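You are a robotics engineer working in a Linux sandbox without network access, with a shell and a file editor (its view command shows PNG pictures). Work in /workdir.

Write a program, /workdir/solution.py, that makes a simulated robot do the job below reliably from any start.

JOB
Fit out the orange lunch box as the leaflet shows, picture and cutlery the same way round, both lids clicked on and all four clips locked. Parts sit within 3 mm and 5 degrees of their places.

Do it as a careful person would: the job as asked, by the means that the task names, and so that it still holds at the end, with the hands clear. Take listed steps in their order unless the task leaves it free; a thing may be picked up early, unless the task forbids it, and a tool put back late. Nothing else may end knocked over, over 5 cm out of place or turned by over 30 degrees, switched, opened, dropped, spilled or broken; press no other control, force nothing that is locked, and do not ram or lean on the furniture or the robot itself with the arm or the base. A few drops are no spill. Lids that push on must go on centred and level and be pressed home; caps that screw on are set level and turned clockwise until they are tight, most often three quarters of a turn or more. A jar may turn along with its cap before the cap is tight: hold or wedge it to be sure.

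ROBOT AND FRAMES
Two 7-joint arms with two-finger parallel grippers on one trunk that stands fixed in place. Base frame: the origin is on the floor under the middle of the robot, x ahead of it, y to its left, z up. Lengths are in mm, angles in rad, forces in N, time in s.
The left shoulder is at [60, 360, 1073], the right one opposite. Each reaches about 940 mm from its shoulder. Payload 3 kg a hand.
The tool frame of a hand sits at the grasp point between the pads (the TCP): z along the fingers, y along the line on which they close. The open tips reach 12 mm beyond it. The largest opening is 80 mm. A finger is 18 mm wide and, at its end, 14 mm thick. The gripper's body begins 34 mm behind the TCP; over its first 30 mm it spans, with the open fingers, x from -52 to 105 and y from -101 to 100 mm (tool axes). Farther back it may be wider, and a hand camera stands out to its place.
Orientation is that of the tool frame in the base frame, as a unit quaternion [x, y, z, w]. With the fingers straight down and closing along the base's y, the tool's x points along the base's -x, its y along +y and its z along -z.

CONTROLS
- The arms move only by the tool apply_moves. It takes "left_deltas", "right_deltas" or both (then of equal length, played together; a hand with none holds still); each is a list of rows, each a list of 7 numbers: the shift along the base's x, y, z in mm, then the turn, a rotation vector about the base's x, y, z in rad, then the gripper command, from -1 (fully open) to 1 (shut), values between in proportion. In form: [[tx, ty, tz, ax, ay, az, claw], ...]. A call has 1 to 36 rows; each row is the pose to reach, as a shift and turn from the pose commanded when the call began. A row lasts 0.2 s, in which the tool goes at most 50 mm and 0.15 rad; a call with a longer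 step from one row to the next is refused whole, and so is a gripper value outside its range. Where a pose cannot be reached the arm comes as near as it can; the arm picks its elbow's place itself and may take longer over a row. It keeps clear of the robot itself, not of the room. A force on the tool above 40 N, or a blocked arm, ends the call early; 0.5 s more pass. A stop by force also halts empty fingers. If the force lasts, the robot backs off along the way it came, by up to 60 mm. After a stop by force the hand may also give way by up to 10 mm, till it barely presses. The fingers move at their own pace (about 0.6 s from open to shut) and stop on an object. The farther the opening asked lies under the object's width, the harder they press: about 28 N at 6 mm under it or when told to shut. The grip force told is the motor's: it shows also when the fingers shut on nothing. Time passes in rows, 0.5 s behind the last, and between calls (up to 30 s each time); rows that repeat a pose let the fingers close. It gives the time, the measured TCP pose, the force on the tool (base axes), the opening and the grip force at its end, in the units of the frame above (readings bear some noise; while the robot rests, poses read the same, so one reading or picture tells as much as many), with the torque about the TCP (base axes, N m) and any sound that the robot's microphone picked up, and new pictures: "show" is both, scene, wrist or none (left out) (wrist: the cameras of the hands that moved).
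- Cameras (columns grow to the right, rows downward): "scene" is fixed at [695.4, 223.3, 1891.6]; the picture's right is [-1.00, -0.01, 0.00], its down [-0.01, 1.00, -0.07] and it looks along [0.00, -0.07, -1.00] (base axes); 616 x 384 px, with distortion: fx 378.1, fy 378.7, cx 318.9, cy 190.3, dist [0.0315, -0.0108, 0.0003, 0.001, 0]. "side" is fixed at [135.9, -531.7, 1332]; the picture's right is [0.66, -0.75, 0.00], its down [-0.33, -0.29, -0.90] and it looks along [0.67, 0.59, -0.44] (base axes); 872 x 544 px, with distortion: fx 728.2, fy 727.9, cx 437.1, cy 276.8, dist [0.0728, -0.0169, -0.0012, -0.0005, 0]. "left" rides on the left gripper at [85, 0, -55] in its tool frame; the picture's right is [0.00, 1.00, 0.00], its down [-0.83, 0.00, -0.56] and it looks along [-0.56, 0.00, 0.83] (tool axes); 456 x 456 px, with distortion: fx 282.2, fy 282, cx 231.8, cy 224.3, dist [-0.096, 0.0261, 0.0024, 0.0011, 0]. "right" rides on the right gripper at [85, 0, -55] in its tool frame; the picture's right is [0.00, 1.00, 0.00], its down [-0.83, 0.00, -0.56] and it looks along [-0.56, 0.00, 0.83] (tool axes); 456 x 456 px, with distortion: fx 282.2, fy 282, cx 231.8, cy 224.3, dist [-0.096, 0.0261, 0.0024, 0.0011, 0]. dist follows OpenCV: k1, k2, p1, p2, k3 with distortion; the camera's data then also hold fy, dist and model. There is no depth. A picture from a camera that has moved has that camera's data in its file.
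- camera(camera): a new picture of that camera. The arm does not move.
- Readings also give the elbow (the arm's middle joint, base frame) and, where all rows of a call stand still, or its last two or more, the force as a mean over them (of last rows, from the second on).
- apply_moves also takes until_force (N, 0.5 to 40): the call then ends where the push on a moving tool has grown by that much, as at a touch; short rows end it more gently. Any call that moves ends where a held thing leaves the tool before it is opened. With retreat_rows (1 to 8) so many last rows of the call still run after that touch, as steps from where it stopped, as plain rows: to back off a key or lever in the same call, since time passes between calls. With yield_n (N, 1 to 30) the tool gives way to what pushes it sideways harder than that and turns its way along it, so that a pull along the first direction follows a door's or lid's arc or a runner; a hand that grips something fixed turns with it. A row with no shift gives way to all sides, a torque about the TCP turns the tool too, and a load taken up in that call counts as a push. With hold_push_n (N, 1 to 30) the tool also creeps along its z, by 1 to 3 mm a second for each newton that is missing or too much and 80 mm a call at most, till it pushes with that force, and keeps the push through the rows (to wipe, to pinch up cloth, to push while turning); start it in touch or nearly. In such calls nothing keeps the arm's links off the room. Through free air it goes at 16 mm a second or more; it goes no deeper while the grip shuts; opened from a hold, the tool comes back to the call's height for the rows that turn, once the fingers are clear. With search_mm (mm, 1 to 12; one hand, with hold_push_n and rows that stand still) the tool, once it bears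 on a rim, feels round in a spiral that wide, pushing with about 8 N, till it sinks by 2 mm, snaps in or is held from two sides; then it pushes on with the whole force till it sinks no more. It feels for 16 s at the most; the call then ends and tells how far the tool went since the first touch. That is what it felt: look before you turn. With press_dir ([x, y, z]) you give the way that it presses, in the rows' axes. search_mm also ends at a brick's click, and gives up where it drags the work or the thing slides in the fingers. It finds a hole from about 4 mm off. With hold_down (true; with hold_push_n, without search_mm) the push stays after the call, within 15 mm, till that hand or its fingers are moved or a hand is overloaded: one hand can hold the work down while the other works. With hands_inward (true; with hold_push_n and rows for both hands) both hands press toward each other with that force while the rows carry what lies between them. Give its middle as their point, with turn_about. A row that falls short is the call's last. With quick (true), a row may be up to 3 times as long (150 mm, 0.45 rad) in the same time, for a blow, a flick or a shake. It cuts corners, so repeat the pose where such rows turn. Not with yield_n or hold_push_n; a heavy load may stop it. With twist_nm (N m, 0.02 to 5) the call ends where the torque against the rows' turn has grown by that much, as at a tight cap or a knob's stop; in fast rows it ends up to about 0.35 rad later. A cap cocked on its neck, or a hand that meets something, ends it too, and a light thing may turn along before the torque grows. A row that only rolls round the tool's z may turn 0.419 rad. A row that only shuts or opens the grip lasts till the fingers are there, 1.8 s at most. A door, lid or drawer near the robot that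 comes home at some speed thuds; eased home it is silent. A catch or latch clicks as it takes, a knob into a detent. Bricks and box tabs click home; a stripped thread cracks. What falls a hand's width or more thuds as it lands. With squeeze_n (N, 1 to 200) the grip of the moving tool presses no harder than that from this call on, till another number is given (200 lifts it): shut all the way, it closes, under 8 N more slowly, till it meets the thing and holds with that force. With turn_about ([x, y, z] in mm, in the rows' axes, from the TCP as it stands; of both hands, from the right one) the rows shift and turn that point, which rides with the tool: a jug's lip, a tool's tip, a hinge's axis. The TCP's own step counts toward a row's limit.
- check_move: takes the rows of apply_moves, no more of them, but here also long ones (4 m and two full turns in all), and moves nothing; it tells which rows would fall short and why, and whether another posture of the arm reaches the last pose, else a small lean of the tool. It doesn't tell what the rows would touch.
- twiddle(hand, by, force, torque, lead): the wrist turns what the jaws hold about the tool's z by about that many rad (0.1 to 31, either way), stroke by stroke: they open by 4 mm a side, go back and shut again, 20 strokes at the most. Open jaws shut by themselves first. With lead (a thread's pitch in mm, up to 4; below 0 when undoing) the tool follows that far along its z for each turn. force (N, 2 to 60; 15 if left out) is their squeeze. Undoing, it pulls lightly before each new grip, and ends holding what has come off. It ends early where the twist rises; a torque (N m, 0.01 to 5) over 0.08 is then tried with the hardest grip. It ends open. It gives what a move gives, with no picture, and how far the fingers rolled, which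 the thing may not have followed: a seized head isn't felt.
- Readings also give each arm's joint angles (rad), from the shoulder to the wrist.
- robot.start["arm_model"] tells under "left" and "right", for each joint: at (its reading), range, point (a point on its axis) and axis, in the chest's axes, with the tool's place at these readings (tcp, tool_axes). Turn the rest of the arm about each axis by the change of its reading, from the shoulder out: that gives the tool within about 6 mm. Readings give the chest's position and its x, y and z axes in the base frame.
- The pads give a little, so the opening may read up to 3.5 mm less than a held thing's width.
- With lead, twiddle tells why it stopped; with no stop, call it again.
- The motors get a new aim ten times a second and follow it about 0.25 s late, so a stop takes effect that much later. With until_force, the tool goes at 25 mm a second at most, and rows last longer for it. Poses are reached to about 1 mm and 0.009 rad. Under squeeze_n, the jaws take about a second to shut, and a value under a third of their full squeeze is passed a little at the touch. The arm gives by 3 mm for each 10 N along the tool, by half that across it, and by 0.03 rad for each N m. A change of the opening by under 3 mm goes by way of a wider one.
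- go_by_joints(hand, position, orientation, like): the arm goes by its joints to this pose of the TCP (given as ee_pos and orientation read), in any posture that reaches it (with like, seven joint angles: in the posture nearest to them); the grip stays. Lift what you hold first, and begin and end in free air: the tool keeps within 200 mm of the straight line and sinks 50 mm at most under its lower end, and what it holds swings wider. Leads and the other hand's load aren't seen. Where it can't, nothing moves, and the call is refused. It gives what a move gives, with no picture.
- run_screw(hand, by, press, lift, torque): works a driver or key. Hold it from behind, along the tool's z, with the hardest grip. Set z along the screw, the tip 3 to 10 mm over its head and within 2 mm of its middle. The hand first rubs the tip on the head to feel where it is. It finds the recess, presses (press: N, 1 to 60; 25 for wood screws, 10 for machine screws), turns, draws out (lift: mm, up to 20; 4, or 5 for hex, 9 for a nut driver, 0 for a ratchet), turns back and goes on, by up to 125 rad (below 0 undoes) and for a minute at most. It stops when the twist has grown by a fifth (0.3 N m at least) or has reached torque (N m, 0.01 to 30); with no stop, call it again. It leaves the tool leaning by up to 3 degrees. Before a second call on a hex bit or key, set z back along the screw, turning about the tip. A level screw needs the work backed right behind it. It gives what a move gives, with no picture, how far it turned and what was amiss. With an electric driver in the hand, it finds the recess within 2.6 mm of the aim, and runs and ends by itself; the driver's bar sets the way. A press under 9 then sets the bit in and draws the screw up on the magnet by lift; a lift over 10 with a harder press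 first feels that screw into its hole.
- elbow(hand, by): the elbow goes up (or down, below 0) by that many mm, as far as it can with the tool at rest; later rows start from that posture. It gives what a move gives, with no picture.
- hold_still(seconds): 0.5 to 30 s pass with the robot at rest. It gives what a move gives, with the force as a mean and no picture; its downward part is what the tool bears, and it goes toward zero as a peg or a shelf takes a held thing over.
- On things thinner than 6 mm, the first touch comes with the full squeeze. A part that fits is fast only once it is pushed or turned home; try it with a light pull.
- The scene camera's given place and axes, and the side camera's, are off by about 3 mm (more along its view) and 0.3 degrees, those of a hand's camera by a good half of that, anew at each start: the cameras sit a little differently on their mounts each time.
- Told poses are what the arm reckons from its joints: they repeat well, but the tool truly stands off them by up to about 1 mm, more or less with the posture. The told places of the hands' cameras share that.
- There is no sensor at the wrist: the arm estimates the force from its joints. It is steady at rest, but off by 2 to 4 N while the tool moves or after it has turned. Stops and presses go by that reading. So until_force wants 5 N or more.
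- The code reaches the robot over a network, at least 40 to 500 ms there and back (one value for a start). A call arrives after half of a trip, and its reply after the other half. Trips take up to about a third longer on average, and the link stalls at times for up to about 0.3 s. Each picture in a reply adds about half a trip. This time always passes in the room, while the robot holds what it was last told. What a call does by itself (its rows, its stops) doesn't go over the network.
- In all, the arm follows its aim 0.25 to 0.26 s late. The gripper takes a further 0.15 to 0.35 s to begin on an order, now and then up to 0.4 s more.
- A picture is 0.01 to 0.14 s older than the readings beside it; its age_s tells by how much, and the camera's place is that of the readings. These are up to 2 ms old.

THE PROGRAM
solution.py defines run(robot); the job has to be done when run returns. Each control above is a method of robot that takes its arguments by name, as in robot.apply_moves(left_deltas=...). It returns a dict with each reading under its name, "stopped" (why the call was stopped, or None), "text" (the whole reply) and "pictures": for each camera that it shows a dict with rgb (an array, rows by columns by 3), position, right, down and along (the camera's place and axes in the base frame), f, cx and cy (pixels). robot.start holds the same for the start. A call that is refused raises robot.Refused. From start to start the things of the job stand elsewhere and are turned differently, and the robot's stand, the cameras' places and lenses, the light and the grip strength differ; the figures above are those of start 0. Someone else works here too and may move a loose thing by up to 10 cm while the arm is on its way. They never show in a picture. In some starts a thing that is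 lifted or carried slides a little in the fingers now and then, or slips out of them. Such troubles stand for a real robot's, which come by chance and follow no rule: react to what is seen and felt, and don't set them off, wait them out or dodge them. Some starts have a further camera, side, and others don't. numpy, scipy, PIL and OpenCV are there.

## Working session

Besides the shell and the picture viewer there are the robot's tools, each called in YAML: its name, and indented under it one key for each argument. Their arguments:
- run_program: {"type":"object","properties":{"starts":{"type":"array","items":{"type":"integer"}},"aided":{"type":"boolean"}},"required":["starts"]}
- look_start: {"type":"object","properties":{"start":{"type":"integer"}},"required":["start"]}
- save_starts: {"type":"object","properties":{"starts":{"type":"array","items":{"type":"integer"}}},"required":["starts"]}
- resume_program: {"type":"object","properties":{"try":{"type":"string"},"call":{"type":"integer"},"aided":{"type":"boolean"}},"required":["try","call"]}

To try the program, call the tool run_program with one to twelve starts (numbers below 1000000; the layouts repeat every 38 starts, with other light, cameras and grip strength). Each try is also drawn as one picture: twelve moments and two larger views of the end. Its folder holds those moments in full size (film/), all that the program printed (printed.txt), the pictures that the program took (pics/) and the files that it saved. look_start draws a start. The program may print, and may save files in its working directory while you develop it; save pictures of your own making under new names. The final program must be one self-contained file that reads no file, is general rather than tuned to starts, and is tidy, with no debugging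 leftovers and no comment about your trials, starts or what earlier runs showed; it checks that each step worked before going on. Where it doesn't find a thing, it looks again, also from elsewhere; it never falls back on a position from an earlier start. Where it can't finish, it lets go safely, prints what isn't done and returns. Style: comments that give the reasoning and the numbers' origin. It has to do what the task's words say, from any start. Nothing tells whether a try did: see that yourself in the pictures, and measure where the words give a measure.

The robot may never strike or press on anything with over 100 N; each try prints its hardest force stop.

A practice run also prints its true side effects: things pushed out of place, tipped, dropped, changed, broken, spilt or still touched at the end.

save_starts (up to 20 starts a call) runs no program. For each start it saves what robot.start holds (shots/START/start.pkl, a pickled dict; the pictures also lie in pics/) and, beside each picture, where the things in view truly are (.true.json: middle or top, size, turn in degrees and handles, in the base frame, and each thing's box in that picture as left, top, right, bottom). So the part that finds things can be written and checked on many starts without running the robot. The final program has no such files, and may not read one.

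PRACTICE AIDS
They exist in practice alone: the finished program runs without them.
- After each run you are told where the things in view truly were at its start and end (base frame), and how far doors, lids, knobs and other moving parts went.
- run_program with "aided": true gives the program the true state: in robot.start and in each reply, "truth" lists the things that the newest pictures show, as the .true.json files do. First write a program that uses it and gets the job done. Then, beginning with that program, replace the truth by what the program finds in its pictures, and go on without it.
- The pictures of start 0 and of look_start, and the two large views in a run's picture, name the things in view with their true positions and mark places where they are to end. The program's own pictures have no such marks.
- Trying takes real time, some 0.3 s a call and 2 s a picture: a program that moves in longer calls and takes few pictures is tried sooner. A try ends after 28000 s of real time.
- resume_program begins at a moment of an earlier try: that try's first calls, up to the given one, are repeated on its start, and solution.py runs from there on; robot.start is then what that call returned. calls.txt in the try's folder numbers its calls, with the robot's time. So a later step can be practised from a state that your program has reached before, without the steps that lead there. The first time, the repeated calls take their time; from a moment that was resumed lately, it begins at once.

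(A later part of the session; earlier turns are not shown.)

```bash
cd /workdir/dev; wc -l *.py; cat head.py p0_geo.py dbg.py p1_parts.py
```

```text
    5 build.py
   60 bundle.py
   35 collect.py
   16 dbg.py
    9 ed.py
   40 geo.py
    2 head.py
   37 kin.py
   35 ld.py
   21 leaf.py
   52 lib0.py
   94 mock.py
   18 mock0.py
   16 mont.py
   83 p0_geo.py
  155 p1_parts.py
  205 p2_vis.py
  143 p3_arm.py
  123 p4_bench.py
  412 p5_job.py
   15 pad.py
   18 pad2.py
   12 t.py
    7 tr.py
 1613 total
"""Fit out the orange lunch box as its leaflet shows."""

import itertools
import re
from collections import Counter
from dataclasses import dataclass

import cv2
import numpy as np
from scipy.ndimage import gaussian_filter1d
from scipy.spatial.transform import Rotation


class Trouble(Exception):
    """A step did not go as planned; the caller looks again and retries."""


# ------------------------------------------------------------------ geometry
# Poses are 4 x 4 matrices. Lengths are in mm and angles in degrees.

def pose(x=0.0, y=0.0, z=0.0, yaw=0.0, pitch=0.0, roll=0.0):
    result = np.eye(4)
    result[:3, :3] = Rotation.from_euler("ZYX", [yaw, pitch, roll], degrees=True).as_matrix()
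    result[:3, 3] = x, y, z
    return result


def from_vector(vector):
    """The pose for a shift and a rotation vector."""
    result = np.eye(4)
    result[:3, :3] = Rotation.from_rotvec(np.radians(vector[3:])).as_matrix()
    result[:3, 3] = vector[:3]
    return result


def to_vector(frame):
    return np.r_[frame[:3, 3], np.degrees(Rotation.from_matrix(frame[:3, :3]).as_rotvec())]


def relative(frame, other):
    """The pose of other as seen from frame."""
    return np.linalg.solve(frame, other)


def apart(a, b):
    """Distance and angle between two poses."""
    vector = to_vector(relative(a, b))
    return np.linalg.norm(vector[:3]), np.linalg.norm(vector[3:])


def placed(frame, points):
    return np.asarray(points, float) @ frame[:3, :3].T + frame[:3, 3]


def raised(frame, by):
    return pose(z=by) @ frame


def lean(frame):
    """Angle of a frame's z axis from the upright."""
    return np.degrees(np.arccos(np.clip(frame[2, 2], -1, 1)))


def yaw_of(frame):
    return np.degrees(np.arctan2(frame[1, 0] - frame[0, 1], frame[0, 0] + frame[1, 1]))


def tilt_of(frame):
    """The level rotation vector that is left of an orientation without its yaw."""
    return to_vector(frame @ pose(yaw=-yaw_of(frame)))[3:5]


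def wrapped(angle, period=360):
    return (angle + period / 2) % period - period / 2


DOWN = pose(pitch=180)


def hand(x=0.0, y=0.0, z=0.0, yaw=0.0, pitch=0.0, roll=0.0):
    """A tool pose with the fingers down. At yaw 0 they close along y, with the
    camera on the -x side; pitch then swings the tips away from the camera."""
    return pose(x, y, z, yaw, -pitch, roll) @ DOWN


import pickle
LOG=open('log.txt','w'); ORIGIN=np.zeros(3)
np.set_printoptions(suppress=True,precision=1,linewidth=200)
def log(*a): print(*a,file=LOG,flush=True)
def trace(arm,target):
    L=arm.reply;h=arm.name
    known=('left_','right_','chest','t:','pictures')
    extra=[l[:150] for l in L['text'].split('\n') if not l.startswith(known) and 'joints allow' not in l and 'so far' not in l]
    y,t=yaw_of(arm.pose@DOWN),tilt_of(arm.pose@DOWN); w=arm.wrist(arm.pose)-arm.shoulder; e=np.array(L[h+"_elbow"])-arm.shoulder; dev=(w[0]*e[1]-w[1]*e[0])/np.hypot(*w[:2])
    log('   ',L['t'],h[0],arm.pose[:3,3]-ORIGIN,'e%d'%dev,'yaw %.1f'%y,t,'err',(arm.pose-target)[:3,3],'F',*L[h+'_ft_force'],'w',L[h+'_grip_width'],L[h+'_gripper_force'],*extra)
SHOTS=[]
def shot(arm,r):
    SHOTS.append((arm.name,arm.pose,arm.width,list(arm.camera_errors),ORIGIN.copy())); pickle.dump(SHOTS,open('shots.pkl','wb'))
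    T=r.get('truth') or []; T=T['things'] if isinstance(T,dict) else T
    keep={'lunch box divider':'div','pickle tub':'tub','pickle tub lid':'tlid','small fork':'fork','small spoon':'spoon','balloon lunch box lid':'lid','orange lunch box':'box'}
    log('  LOOK',len(SHOTS)-1,*['| %s %d %d %d y%d t%d'%(keep[t['name']],*t['centre'],t['yaw']+90,t.get('tilt',0)) for t in T if t['name'] in keep])
# --------------------------------------------------------------------- parts
# Each part's frame has its origin in the middle of its underside and, once the
# part is in place, the box's axes: x across the box, y toward the cutlery end.
# Sizes are measured on the parts; places come from the leaflet's drawings.

def ring(half_x, half_y, radius, z):
    """Points round a level rectangle with rounded corners."""
    angles = np.radians([quarter + a for quarter in range(0, 360, 90) for a in np.linspace(0.1, 89.9, 7)])
    ways = np.c_[np.cos(angles), np.sin(angles)]
    return np.c_[np.sign(ways) * [half_x - radius, half_y - radius] + ways * radius, np.full(len(ways), z)]


def solid(*sections, y=0.0):
    """A convex body, as the points of its level sections."""
    return np.vstack([ring(*section) for section in sections]) + [0, y, 0]


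def block(x, y, z, frame=np.eye(4)):
    """A cuboid with these spans, as the pose of its middle and its half sizes."""
    spans = np.array([x, y, z], float)
    return frame @ pose(*spans.mean(axis=1)), np.ptp(spans, axis=1) / 2


def corners(cuboid):
    frame, half = cuboid
    return placed(frame, half * list(itertools.product((-1, 1), repeat=3)))


def both_ways(x, y, z):
    return [block(x, y, z), block(x, y, z, pose(yaw=180))]


@dataclass(eq=False)
class Grip:
    tool: np.ndarray     # the tool's pose in the part's frame
    width: float         # what the opening reads when the part is held
    enter: float         # the opening on the way in
    leave: float         # the opening to let go
    hold: float = 0.0    # the opening asked for while holding
    butt: float = 0.0    # the fingers come down this far off and then slide up against the part
    cost: float = 0.0


@dataclass(eq=False)
class Part:
    name: str
    colour: str
    solids: list                # what the cameras see of it
    blocks: list                # what the hands must avoid
    symmetric: bool = True      # whether half a turn makes no difference
    goal: np.ndarray = None     # its place in the box
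    holder: tuple = None        # the work board's support for it, if it has one
    entry: float = 0.0          # from this height over its place it may touch something
    grips: tuple = ()           # grips that fit into the box
    spare_grips: tuple = ()     # grips that only serve to bring it nearer
    sharp: object = None        # (points, eye) -> which points of its outline to trust
    marks: tuple = ()           # coloured spots that tell which way round it lies

    def turns(self, frame):
        return [frame, frame @ pose(yaw=180)] if self.symmetric else [frame]


def outside_grips(length, width, z):
    """Grips across a small part. A slanted hand reaches up to 100 mm farther than an upright one."""
    return tuple(
        Grip(pose(yaw=yaw) @ hand(x=shift, z=z + 0.02 * abs(pitch), pitch=pitch), size - 1,
             min(size + 14, 80), min(size + 8, 80),
             cost=abs(pitch) / 15 + abs(shift) / 10 + (size == length))
        for size, yaws, shifts in ((width, (0, 180), (0, 10, -10, 20, -20)), (length, (90, -90), (0, 9, -9)))
        for yaw in yaws for shift in shifts for pitch in range(-50, 51, 10))


BOX = Part(
    "orange box", "orange", symmetric=False,
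    sharp=lambda points, eye: points[:, 2] < 45,   # the flange; highlights blur the rim above it
    solids=[solid((62.4, 101.3, 29.5, 42.3), (62.4, 101.3, 29.5, 44.2), (56.3, 95.3, 23.4, 50)),
            solid((49, 88, 17, 0), (56, 95, 23, 42))],
    blocks=[block((-50, 50), (-89, 89), (0, 3)),
            *both_ways((54.5, 62.5), (-95, 95), (25, 50)), *both_ways((49, 54), (-89, 89), (0, 25)),
            *both_ways((-56, 56), (93.5, 101.5), (25, 50)), *both_ways((-50, 50), (88, 93), (0, 25))])
CRADLES = [block((x - 9, x + 9), (y - 2, y + 2), (3, 20)) for x in (-20, 20) for y in (8, 31.5, 72.5)]
BOX.blocks += CRADLES

# In the shade the divider's faces are as grey as the board; its top edge is always bright.
DIVIDER = Part(
    "divider", "white", goal=pose(0, -18, 3), holder=(-5, -160, 0), entry=40,
    solids=[solid((50.3, 1.4, 0.1, 43.7))],
    sharp=lambda points, eye: points[:, 0] * np.sign(eye[0]) < 49,   # the near end runs on down the end face
    blocks=[block((-51, 51), (-1.5, 1.5), (0, 44))],
    grips=tuple(Grip(hand(z=39, yaw=yaw, pitch=pitch), 2.2, 20, 14, cost=abs(pitch) / 8)
                for yaw in (0, 180) for pitch in (0, 8, -8, 16, -16)))

# The box leaves no room for a finger beside the tub, so the fingers spread inside it.
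TUB = Part(
    "tub", "green", goal=pose(0, -54, 3), entry=48,
    solids=[solid((36.6, 25.6, 12.4, 31.7), (34.4, 23.4, 10.4, 0))],
    blocks=[block((-36.5, 36.5), (-19, 19), (0, 32)), block((-30, 30), (-25.5, 25.5), (0, 32))],
    grips=tuple(Grip(hand(z=31, yaw=yaw), width, width - 12, width - 10, hold=width + 8, cost=cost)
                for yaw, width, cost in ((0, 18.2, 0), (180, 18.2, 0), (90, 40.8, 1), (-90, 40.8, 1))),
    spare_grips=outside_grips(73, 51, 28))

# Held by its ends and with the tips only: there the fingers just fit inside the box's rim.
TUB_LID = Part(
    "tub lid", "yellow", goal=pose(0, -54, 32), entry=20,
    solids=[solid((37.8, 26.8, 13.8, 3.5), (37.8, 26.8, 13.8, 11.3))],
    blocks=[block((-38, 38), (-20, 20), (3, 12)), block((-31, 31), (-27, 27), (3, 12))],
    grips=tuple(Grip(hand(z=16, yaw=yaw), 75.1, 80, 78.5) for yaw in (90, -90)),
    spare_grips=outside_grips(76, 54, 15))

# Between the two cradles, and shallow, so that the fingers' flare stays over the rim.
# The higher grip is for a piece that lies flat on the board.
HANDLE = solid((4.75, 30, 1.5, 0), (4.75, 30, 1.5, 3.6), y=14.6)
HANDLE_GRIPS = tuple(Grip(hand(y=16, z=z, yaw=yaw), 8.8, 18, 14, cost=cost)
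                     for z, cost in ((10, 0), (13, 2)) for yaw in (90, -90))
CUTLERY_BLOCKS = [block((-5, 5), (-15, 45), (0, 4)), block((-12, 12), (-45, -15), (0, 5))]

FORK = Part(
    "fork", "blue", symmetric=False, goal=pose(-20, 36, 20), holder=(-80, -285, 12), entry=14,
    solids=[HANDLE, np.array([[side * x, y, z] for side in (1, -1) for z in (0.3, 2.3)
                              for x, y in ((5, -12), (10.5, -21.3), (9.6, -45))])],
    blocks=CUTLERY_BLOCKS, grips=HANDLE_GRIPS)

SPOON = Part(
    "spoon", "white", symmetric=False, goal=pose(20, 36, 20), holder=(-38, -285, 12), entry=14,
    solids=[HANDLE, ring(1, 1, 1, 5) * [12.2, 16.3, 1] + [0, -29, 0]],
    blocks=CUTLERY_BLOCKS, grips=HANDLE_GRIPS)

# The lid is too wide for the jaws, so they take an end clip by its two ends. The
# fingers' sides butt against the lid's skirt, or the hinge would fold. What the
# cameras follow is the picture inside the red frame.
LID = Part(
    "box lid", "not red", symmetric=False, goal=pose(0, 0, 46), holder=(-10, 250, 25), entry=18,
    solids=[solid((53.1, 92.1, 20, 8.4))],
    blocks=[block((-63, 63), (-102, 102), (0, 10)),
            *both_ways((63, 86), (-53, 53), (4, 17)), *both_ways((-27, 27), (102, 125), (4, 17))],
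    grips=tuple(Grip(pose(yaw=yaw) @ hand(y=111, z=10.5, yaw=-90), 54.2, 62, 64, butt=3) for yaw in (0, 180)),
    marks=(("green", (17, -26, 8.4)), ("red", (21.5, 61, 8.4))))

CONTENTS = DIVIDER, TUB, TUB_LID, FORK, SPOON
PARTS = *CONTENTS, LID   # in the leaflet's order

# The workplace, from the box's spot on the work board.
FURNITURE = [
    block((-127, 700), (-1500, 1500), (-200, -9)),              # bench
    block((-125, 85), (-380, 380), (-100, 0)),                  # work board
    block((-25, 15), (-168, -152), (0, 10)),                    # the divider's stand
    *(block((-90, -28), (y - 2, y + 2), (0, top))               # cutlery rests
      for y, top in ((-248.5, 18), (-289.5, 18), (-313, 12))),
    block((-55, 35), (170, 330), (0, 30)),                      # the lid's block
    block((-8, 200), (-204, 232), (0, 315), pose(98, 0, -9, pitch=30)),   # leaflet, with 8 mm to spare
    block((-86, 300), (-1300, -554), (-9, 1200)),               # shelf rack, with 6 mm to spare
    block((185, 700), (-1500, 1500), (-9, 15)),                 # flat things behind the board
    block((300, 700), (-1500, 1500), (-9, 300))]                # tall things along the wall
```

```bash
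cd /workdir/dev; cat p2_vis.py
```

```text
# -------------------------------------------------------------------- vision

CAMERA_AT = np.array([85.0, 0.0, -55.0])   # a hand camera's nominal place in the tool frame

# Per colour: the hue, how far it may stray, and the least saturation. The bench
# and the wooden rests share the box's hue, but stay under its saturation.
COLOURS = {"red": (3, 14, 0.35), "orange": (29, 16, 0.55), "yellow": (54, 14, 0.45),
           "green": (115, 40, 0.25), "blue": (214, 20, 0.3)}


def ramp(value, low, high):
    return np.clip((value - low) / (high - low), 0, 1)


def sample(image, pixels):
    """The image's values at an array of pixels, rows by columns by 2."""
    return cv2.remap(image, pixels.astype(np.float32), None, cv2.INTER_LINEAR, borderMode=cv2.BORDER_REPLICATE)


def finger_solids(width):
    """The fingers in the tool frame: pads 18 wide and 14 thick, on arms that flare outward."""
    def section(z, half_x, inner, outer):
        return [[x, width / 2 + y, z] for x in (-half_x, half_x) for y in (inner, outer)]
    pad = section(12, 9, 0, 14) + section(-4.5, 9, 0, 14)
    root = section(-4.5, 9, 8, 14.5) + section(-24, 10, 12, 26) + section(-34, 10, 10, 27)
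    return [np.array(piece) * [1, side, 1] for piece in (pad, root) for side in (1, -1)]


class View:
    """A picture freed of lens distortion, with its camera's pose."""

    def __init__(self, picture, eye=None):
        height, width = picture["rgb"].shape[:2]
        lens = np.array([[picture["f"], 0, picture["cx"]],
                         [0, picture.get("fy", picture["f"]), picture["cy"]], [0, 0, 1]])
        border = 20   # room for what the lens has drawn inward
        self.focal, self.centre = lens.diagonal()[:2], lens[:2, 2] + border
        source, _ = cv2.initUndistortRectifyMap(
            lens, np.array(picture.get("dist", [0] * 5), float), None,
            lens + [[0, 0, border], [0, 0, border], [0, 0, 0]],
            (width + 2 * border, height + 2 * border), cv2.CV_32FC2)
        self.rgb = sample(np.asarray(picture["rgb"], np.float32) / 255, source)
        self.hidden = ((source < 2) | (source > [width - 3, height - 3])).any(axis=2).astype(np.uint8)
        self.eye = np.array(picture["position"] if eye is None else eye, float)
        self.axes = np.array([picture["right"], picture["down"], picture["along"]], float)
        self.scores = {}

    def project(self, points):
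        local = (points - self.eye) @ self.axes.T
        return local[..., :2] / np.maximum(local[..., 2:], 5) * self.focal + self.centre

    def on_level(self, pixel, z):
        """The point at height z that a pixel shows."""
        ray = np.r_[(pixel - self.centre) / self.focal, 1] @ self.axes
        return self.eye + ray * (z - self.eye[2]) / min(ray[2], -0.05)

    def scale(self, point):
        """Pixels per mm at a point."""
        return self.focal[0] / max((point - self.eye) @ self.axes[2], 30)

    def cover(self, solids, frame, grow=0):
        """The mask of the pixels that these bodies would fill."""
        mask = np.zeros_like(self.hidden)
        for points in solids:
            hull = cv2.convexHull(np.int32(np.round(self.project(placed(frame, points)))))
            cv2.fillConvexPoly(mask, hull, 1)
            if grow:
                cv2.polylines(mask, [hull], True, 1, 2 * grow)
        return mask

    def score(self, colour):
        """An image that falls by about 1 from a part of this colour to what lies behind it."""
        if colour not in self.scores:
            smooth = cv2.GaussianBlur(self.rgb, (0, 0), 0.7)
            if colour == "white":   # only a ratio holds in any light: white is half as bright again as the board
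                score = np.log(smooth.min(axis=2) + 0.05) / np.log(1.5)
            elif colour.startswith("not "):
                score = 1 - self.score(colour[4:])
            else:
                hue, saturation, value = cv2.split(cv2.cvtColor(smooth, cv2.COLOR_RGB2HSV))
                middle, stray, least = COLOURS[colour]
                score = (ramp(np.abs(wrapped(hue - middle)), stray + 4, stray - 4)
                         * ramp(saturation, least - 0.1, least + 0.1) * ramp(value, 0.05, 0.12))
            self.scores[colour] = score.astype(np.float32)
        return self.scores[colour]

    def along(self, starts, ends):
        """Points about 2 px apart along these lines, with the lines' normals in the picture."""
        way = self.project(ends) - self.project(starts)
        length = np.linalg.norm(way, axis=1) + 1e-9
        run = np.r_[0, np.cumsum(np.minimum(length, 600))]
        share, line = np.modf(np.interp(np.arange(1, run[-1], 2), run, np.arange(len(run))))
        line = line.astype(int)
        normals = way[:, ::-1] * [1, -1] / length[:, None]
        return starts[line] + share[:, None] * (ends - starts)[line], normals[line]

    def outline(self, part, frame):
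        """Points on a part's silhouette, with its outward normals."""
        hulls = []
        for points in part.solids:
            points = placed(frame, points)
            hulls.append(points[cv2.convexHull(np.float32(self.project(points)), returnPoints=False)[:, 0]])
        points, normals = self.along(np.vstack(hulls), np.vstack([np.roll(h, -1, axis=0) for h in hulls]))
        keep = sample(self.cover(part.solids, frame), (self.project(points) + 2.5 * normals)[None])[0] == 0
        if part.sharp:
            keep &= part.sharp(*(placed(np.linalg.inv(frame), p) for p in (points, self.eye)))
        return points[keep], normals[keep]

    def edges(self, colour, pixels, normals, reach, hidden):
        """How far along each normal the colour ends, whether it does, and whether that can be seen."""
        steps = np.arange(-reach - 2.5, reach + 2.6, 0.5)
        probes = pixels[:, None] + steps[:, None] * normals[:, None]
        score = sample(self.score(colour), probes)
        blocked = cv2.dilate(sample(hidden, probes), np.ones((1, 11)))[:, 5:-5] > 0
        # The score says which edge is the part's; the raw colours say more exactly where it lies.
        fall = np.clip(np.maximum(score[:, :-10], score[:, 2:-8]) - score[:, 10:], 0, 1) * ~blocked
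        slope = np.linalg.norm(gaussian_filter1d(sample(self.rgb, probes), 1.6, axis=1, order=1), axis=2)
        peak = (slope[:, 5:-5] >= slope[:, 4:-6]) & (slope[:, 5:-5] > slope[:, 6:-4])
        merit = peak * fall * np.sqrt(slope[:, 5:-5]) * (1 - 0.4 * (steps[5:-5] / reach) ** 2)
        rows, best = np.arange(len(pixels)), merit.argmax(axis=1)
        before, at, after = (slope[rows, best + k] for k in (4, 5, 6))
        fine = np.clip((after - before) / np.maximum(2 * at - before - after, 1e-9), -1, 1) / 4
        seen = ~blocked[:, blocked.shape[1] // 2]
        found = seen & (fall * peak > 0.25)[rows, best] & (at > 0.008)   # twice the grain's slope
        return steps[best + 5] + fine, found, seen

    def align(self, colour, outline, guess, doubt, hidden):
        """Move a model until its edges lie on the picture's (Gauss-Newton, robust weights).

        doubt: how far the guess may be off along and about the model's x, y and z.
        Gives the pose, the share of the visible edges that match, and the share that is visible."""
        change, doubt = np.zeros(6), np.array(doubt, float)
        first = np.clip(2 * doubt[:2].max() * self.scale(guess[:3, 3]), 4, 24)
        for reach in np.r_[np.geomspace(first, 3, 8).round(), 3]:
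            frame = guess @ from_vector(change)
            points, normals = outline(frame)
            pixels = self.project(points)
            offset, found, seen = self.edges(colour, pixels, normals, reach, hidden)
            if found.sum() < 12:
                return guess, 0.0, seen.mean()
            local = placed(np.linalg.inv(frame), points)
            rates = np.stack([((self.project(placed(guess @ from_vector(change + nudge), local)) - pixels)
                               * normals).sum(axis=1) / 0.01 for nudge in np.eye(6) * 0.01], axis=1)
            step = np.zeros(6)
            for width in (reach, reach / 2, reach / 4):
                # Neighbouring edge points err alike: all together count as 12 readings of 0.35 px.
                weight = found / (1 + ((offset - rates @ step) / width) ** 2) ** 2 * 100 / found.sum()
                step = np.linalg.solve(rates.T * weight @ rates + np.diag(doubt ** -2),
                                       rates.T * weight @ offset - change / doubt ** 2)
            change += step
        matched = found * np.exp(-((offset - rates @ step) / 2) ** 2)
        self.last = pixels, normals, offset, found, seen, matched > .6  #DBG
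        return guess @ from_vector(change), matched.sum() / seen.sum(), seen.mean()

    def fit(self, part, guess, doubt, hidden=0):
        return self.align(part.colour, lambda frame: self.outline(part, frame), guess, doubt, self.hidden | hidden)

    def shows_marks(self, part, frame):
        return all(sample(self.score(colour), self.project(placed(frame, [[point]])))[0, 0] > 0.3
                   for colour, point in part.marks)

    def blobs(self, colour):
        """Outlines of the patches of a colour; for white, at several levels of brightness."""
        score = self.score(colour)
        levels = np.arange(np.percentile(score, 25), score.max(), 0.4) if colour == "white" else [0.5]
        for level in levels:
            mask = np.uint8((score > level) & (self.hidden == 0))
            for contour in cv2.findContours(mask, cv2.RETR_LIST, cv2.CHAIN_APPROX_SIMPLE)[0]:
                if cv2.contourArea(contour, oriented=True) < -40:   # holes run the other way round
                    yield contour

    def guesses(self, part, contour, level, attitude):
        """Poses that lay the part's silhouette over a patch, each with the share of overlap."""
        def middle(mask):
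            moments = cv2.moments(mask, True)
            return np.array([moments["m10"], moments["m01"]]) / max(moments["m00"], 1)

        patch = cv2.drawContours(np.zeros_like(self.hidden), [contour], 0, 1, -1)
        points = placed(attitude, np.vstack(part.solids))
        height = level + np.ptp(points[:, 2]) / 2
        spot = self.on_level(middle(patch), height)
        for yaw in range(0, 180 if part.symmetric and lean(attitude) < 1 else 360, 10):
            frame = pose(*spot, yaw) @ pose(*-points.mean(axis=0)) @ attitude
            frame = pose(*spot - self.on_level(middle(self.cover(part.solids, frame)), height)) @ frame
            mask = self.cover(part.solids, frame) & ~self.hidden
            if self.shows_marks(part, frame):
                yield cv2.countNonZero(mask & patch) / cv2.countNonZero(mask | patch), frame

    def roughness(self, blocks, frame):
        """How much edge there is where these blocks would be seen."""
        grey = cv2.GaussianBlur(self.rgb.mean(axis=2), (0, 0), 1)
        return np.hypot(*np.gradient(grey))[self.cover(map(corners, blocks), frame, 2) > 0].mean()

    def camera_error(self, tool, width):
        """How far a hand camera sits off its nominal place, from where it sees the
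        borders between the dark pads and the light fingers; None if they don't show."""
        y, top = width / 2 + 9.3, -4.1
        starts = [[9, y, top + 13], [7, y, top], [9, -y, top + 1.5], [-7, -y, top]]
        ends = [[9, y, top + 1.5], [-7, y, top], [9, -y, top + 13], [7, -y, top]]
        fingers, match, _ = self.align(
            "not white", lambda frame: self.along(placed(frame, starts), placed(frame, ends)),
            tool, (3, 3, 3, 0.01, 0.01, 0.01), self.hidden)
        return -relative(tool, fingers)[:3, 3] if match > 0.85 else None
```

```bash
cd /workdir/dev; cat p3_arm.py p4_bench.py
```

```text
# ---------------------------------------------------------------------- arms

ROW_TURN = 7.0        # a row may turn 0.15 rad (8.6 degrees)
CALL_ROWS = 22        # keeps a call under half a turn, where rotation vectors are unambiguous
TOUCH = 6             # N; the force reading is off by up to 4 N on the move
TIPS = 12             # the fingertips reach this far beyond the TCP
WRIST_BACK, WRIST_ASIDE = 207, 88   # the wrist from the TCP, read off the arm model
WRIST_RANGE = 250, 700              # from the shoulder; the elbow's stop is at 707
TWIST_RANGE = 150                   # the last joint goes 164 degrees each way


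def grid(xs, ys, zs, radius=0):
    return [(*point, radius) for point in itertools.product(xs, ys, zs)]


# The hand behind the fingers, as balls (x, y, z, radius) in the tool frame.
HAND_BALLS = np.array(
    grid((-8, 8), np.linspace(-90, 90, 13), [-44], 10)             # gripper body
    + grid([0], np.linspace(-72, 72, 7), (-64, -90), 29)
    + grid([-42], np.linspace(-36, 36, 5), (-55, -80), 10)         # sensor box
    + grid([90], (-28, 0, 28), [-70], 22) + grid([55], [0], [-100], 15)   # camera and its stalk
    + grid([0], [0], (-140, -200, -260), 55))                      # last link


class Arm:
    """One arm: its readings, its straight moves and its hand camera."""

    def __init__(self, robot, name, heard):
        self.robot, self.name, self.heard = robot, name, heard
        self.side = 1 if name == "left" else -1
        self.reply = robot.start
        self.shoulder = (np.array(robot.start["arm_model"][name]["point"][0])
                         @ np.array(robot.start["chest axes"]) + robot.start["chest position"])
        self.rest = hand(*self.shoulder + [320, 90 * self.side, -70])
        self.aim, self.readings = self.pose, 1
        self.opening = 80.0
        self.camera_errors = []

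    @property
    def pose(self):
        result = pose(*self.reply[self.name + "_ee_pos"])
        result[:3, :3] = Rotation.from_quat(self.reply[self.name + "_orientation"]).as_matrix()
        return result

    @property
    def width(self):
        return self.reply[self.name + "_grip_width"]

    def wrist(self, tool):
        toward = placed(np.linalg.inv(tool), self.shoulder)[:2]
        return placed(tool, [*toward * WRIST_ASIDE / np.linalg.norm(toward), -WRIST_BACK])

    def stretch(self, tool):
        return np.linalg.norm(self.wrist(tool) - self.shoulder)

    def twist(self, tool):
        """The tool's yaw, as that at the last joint's mid-range and the turn away from it."""
        dx, dy, _ = tool[:3, 3] - self.shoulder
        middle = np.degrees(np.arctan2(dy, dx)) - 45 * self.side
        return middle, wrapped(yaw_of(tool @ DOWN) - middle)

    def reaches(self, tool, slack=0):
        return (WRIST_RANGE[0] - slack < self.stretch(tool) < WRIST_RANGE[1] + slack
                and abs(self.twist(tool)[1]) < TWIST_RANGE + slack)

    def balls(self, tool, opening):
        """Fingers, hand and forearm as balls in the base frame."""
        fingers = np.vstack([np.r_[piece, (piece[4:] + piece[:-4]) / 2] for piece in finger_solids(opening)])
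        wrist = self.wrist(tool)
        forearm = np.linspace(wrist, (wrist + self.shoulder) / 2 + [0, 0, 100], 5)
        return np.vstack([np.c_[placed(tool, fingers), np.zeros(len(fingers))],
                          np.c_[placed(tool, HAND_BALLS[:, :3]), HAND_BALLS[:, 3]],
                          np.c_[forearm, np.full(len(forearm), 70)]])

    def path(self, poses, step):
        """Row poses along straight lines; the yaw goes the way round that the last joint allows."""
        marks = [np.r_[p[:3, 3], tilt_of(p @ DOWN), sum(self.twist(p))] for p in poses]
        rows = []
        for a, b in zip(marks, marks[1:]):
            count = max(np.linalg.norm((b - a)[:3]) / step, np.linalg.norm((b - a)[3:]) / ROW_TURN)
            for mark in np.linspace(a, b, int(count) + 2)[1:]:
                rows.append(from_vector(np.r_[mark[:5], 0]) @ hand(yaw=mark[5]))
        return rows

    def deltas(self, rows):
        back, claw = np.linalg.inv(self.aim), 1 - self.opening / 40
        return {self.name + "_deltas": [
            np.r_[(row - self.aim)[:3, 3], np.radians(to_vector(row @ back)[3:]), claw].tolist() for row in rows]}

    def play(self, rows, **options):
        """Send rows; tells why the robot stopped early, if it did."""
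        moves = max(apart(self.aim, rows[-1])) > 0.01
        self.reply = self.robot.apply_moves(**self.deltas(rows), **options)
        for line in re.findall(r"heard:(.*)", self.reply["text"]):
            self.heard += re.findall(r"snap|pop|click", line)
        trace(self, rows[-1])  #DBG
        # Rows count from the commanded pose, which is not told. Each move ends some
        # 0.4 mm off it, differently each time, so it is estimated as a running mean.
        if self.reply["stopped"] or max(apart(self.pose, rows[-1])) > 3:
            self.aim, self.readings = self.pose, 0
        elif moves:
            self.readings = min(self.readings + 1, 6)
            self.aim = rows[-1] @ from_vector(to_vector(relative(rows[-1], self.pose)) / self.readings)
        return self.reply["stopped"]

    def move(self, *targets, step=45):
        rows = self.path([self.aim, *targets], step)
        for first in range(0, len(rows), CALL_ROWS):
            call = rows[first:first + CALL_ROWS]
            stopped = self.play(call)
            if stopped or max(apart(self.pose, call[-1])) > 6:
                raise Trouble(f"the {self.name} arm did not get there: {stopped or 'out of reach'}")

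    def feel(self, target, beyond=0.0, force=TOUCH):
        """Go slowly to a pose and on by so much, until something is touched; tells whether it was.

        A stop acts 0.25 s late, so the last stretch goes at 5 mm/s: that adds only about 4 N."""
        way = (target - self.aim)[:3, 3]
        way /= np.linalg.norm(way)
        near = pose(*-way * min(4, apart(self.aim, target)[0])) @ target
        rows = self.path([self.aim, near], 3) + self.path([near, pose(*way * beyond) @ target], 1)
        return bool(self.play(rows, until_force=force))

    def fingers(self, opening):
        self.opening = opening
        self.play([self.aim])

    def view(self, picture):
        """The hand camera sits 1 to 3 mm off its nominal place; the fingers show by how much."""
        view = View(picture, placed(self.pose, CAMERA_AT))
        if self.width > 79 and (error := view.camera_error(self.pose, 80)) is not None:
            self.camera_errors.append(error)
        if self.camera_errors:
            view.eye = placed(self.pose, CAMERA_AT + np.median(self.camera_errors, axis=0))
        view.hidden |= view.cover(finger_solids(self.width), self.pose, 2)
        return view

    def look(self):
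        reply = self.robot.camera(camera=self.name)
        shot(self, reply)  #DBG
        return self.view(reply["pictures"][self.name])


# --------------------------------------------------------------------- bench

MATCH = 0.65   # a part counts as seen when this share of its visible outline lies on edges


class Bench:
    """What is where, as last seen."""

    def __init__(self, frame):
        self.frame = frame   # the box's spot on the work board
        self.where = {}

    def blocks(self, without):
        return [(self.where[part] @ frame, half)
                for part in self.where if part is not without for frame, half in part.blocks]

    def clearance(self, without=None):
        """A function that tells how far some balls keep from everything known."""
        blocks = self.blocks(without) + [(self.frame @ frame, half) for frame, half in FURNITURE]
        into = np.linalg.inv([frame for frame, _ in blocks])
        halves = np.array([half for _, half in blocks])

        def gap(balls):
            over = np.abs(into[:, :3, :3] @ balls[:, :3].T + into[:, :3, 3:]) - halves[:, :, None]
            return (np.linalg.norm(np.maximum(over, 0), axis=1) + np.minimum(over.max(axis=1), 0) - balls[:, 3]).min()
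        return gap

    def in_box(self, point):
        x, y, _ = placed(np.linalg.inv(self.where.get(BOX, self.frame)), point)
        return abs(x) < 60 and abs(y) < 100

    def level(self, part, point):
        """The height of the part's underside if it lies flat at this point."""
        x, y, _ = placed(np.linalg.inv(self.frame), point)
        if part is BOX:
            height = 0
        elif self.in_box(point):
            height = part.goal[2, 3]
        elif part.holder and np.hypot(x - part.holder[0], y - part.holder[1]) < 30:
            height = part.holder[2]
        else:
            height = 0 if x < 85 and abs(y) < 380 else -9
        return self.frame[2, 3] + height

    def plausible(self, part, point):
        """Whether the point lies in the work area; the leaflet's pictures and the clutter behind don't."""
        x, y, z = placed(np.linalg.inv(self.frame), point)
        if part is BOX:
            return abs(x) < 300 and abs(z) < 80
        return -140 < x < (100 if -200 < y < 230 else 230) and abs(y) < 570 and -30 < z < 80

    def occluders(self, view, part, frame):
        """The mask of the other parts' blocks that stand between the camera and this part."""
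        points, front = placed(frame, np.vstack(part.solids)), []
        for middle, half in self.blocks(part):
            local = placed(np.linalg.inv(middle), np.r_[[view.eye], points])
            outside = np.c_[local - half, -local - half]
            if outside[0, outside[1:].min(axis=0).argmax()] < 0:
                front.append(corners((middle, half)))
        return view.cover(front, np.eye(4), 2)

    def measure(self, view, part, guess, doubt=4):
        """The part's pose near a guess and how well it matches. One picture tells height
        and tilt poorly, so the part is taken to lie flat unless that fits clearly worse."""
        hidden = self.occluders(view, part, guess)
        free, free_match, seen = view.fit(part, guess, (doubt, doubt, 2 * doubt, 10, 10, 5), hidden)
        level = pose(*free[:2, 3], self.level(part, free[:3, 3]), yaw_of(free))
        flat, match, _ = view.fit(part, level, (3, 3, 0.6, 0.1, 0.1, 3), hidden)
        log('  measure', part.name, 'free %.2f flat %.2f seen %.2f' % (free_match, match, seen), to_vector(relative(self.frame, flat)), 'free-flat', to_vector(relative(flat, free)))  #DBG
        if seen < 0.3 or not view.shows_marks(part, free):
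            return guess, 0.0
        alike = match > free_match - 0.05 or max(apart(flat, free)) < 2
        return (flat, match) if alike or lean(free) > 30 else (free, free_match)

    def find(self, view, part):
        """Search the whole picture for a part; gives its pose or None."""
        sides = np.sort(np.ptp(np.vstack(part.solids), axis=0))
        guesses = []
        for contour in view.blobs(part.colour):
            middle, size, _ = cv2.minAreaRect(contour)
            spot = view.on_level(np.array(middle), self.frame[2, 3] + 15)
            short, long = np.sort(size) / view.scale(spot)
            # Under 55 px a shape can't be told from its look-alikes.
            if (self.plausible(part, spot) and max(size) > 55
                    and 0.55 < long / sides[2] < 1.7 and short < 1.6 * np.hypot(*sides[:2])):
                guesses += view.guesses(part, contour, self.level(part, spot), np.eye(4))
        best, best_match = None, MATCH + 0.1
        for overlap, guess in sorted(guesses, key=lambda entry: -entry[0])[:5]:
            if overlap > 0.5:
                frame, match = self.measure(view, part, view.fit(part, guess, (8, 8, 8, 4, 4, 6))[0])
                if match > best_match and self.plausible(part, frame[:3, 3]):
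                    best, best_match = frame, match
        return best

    def update(self, view, part):
        """Look for a part where it was, then in the whole picture; forget its place if it isn't there."""
        before = self.where.get(part)
        frame, match = (None, 0) if before is None else self.measure(view, part, before)
        if match < MATCH:
            frame = self.find(view, part)
        if frame is None:
            self.where.pop(part, None)
            return False
        self.shift(part, frame)
        return True

    def confirm(self, view, part):
        """Touch up a well-known pose from a picture that shows only some of the part."""
        before = self.where[part]
        frame, match, seen = view.fit(part, before, (1, 1, 0.4, 0.1, 0.1, 0.7), self.occluders(view, part, before))
        log('  confirm', part.name, '%.2f seen %.2f' % (match, seen), to_vector(relative(before, frame)))  #DBG
        if match > MATCH:
            self.shift(part, frame)
        return match > MATCH

    def shift(self, part, frame):
        """Note a part's new pose; what is in the box goes along with it."""
        if part is BOX and BOX in self.where:
            motion = frame @ np.linalg.inv(self.where[BOX])
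            self.where.update({other: motion @ at for other, at in self.where.items() if self.in_box(at[:3, 3])})
        self.where[part] = frame
```

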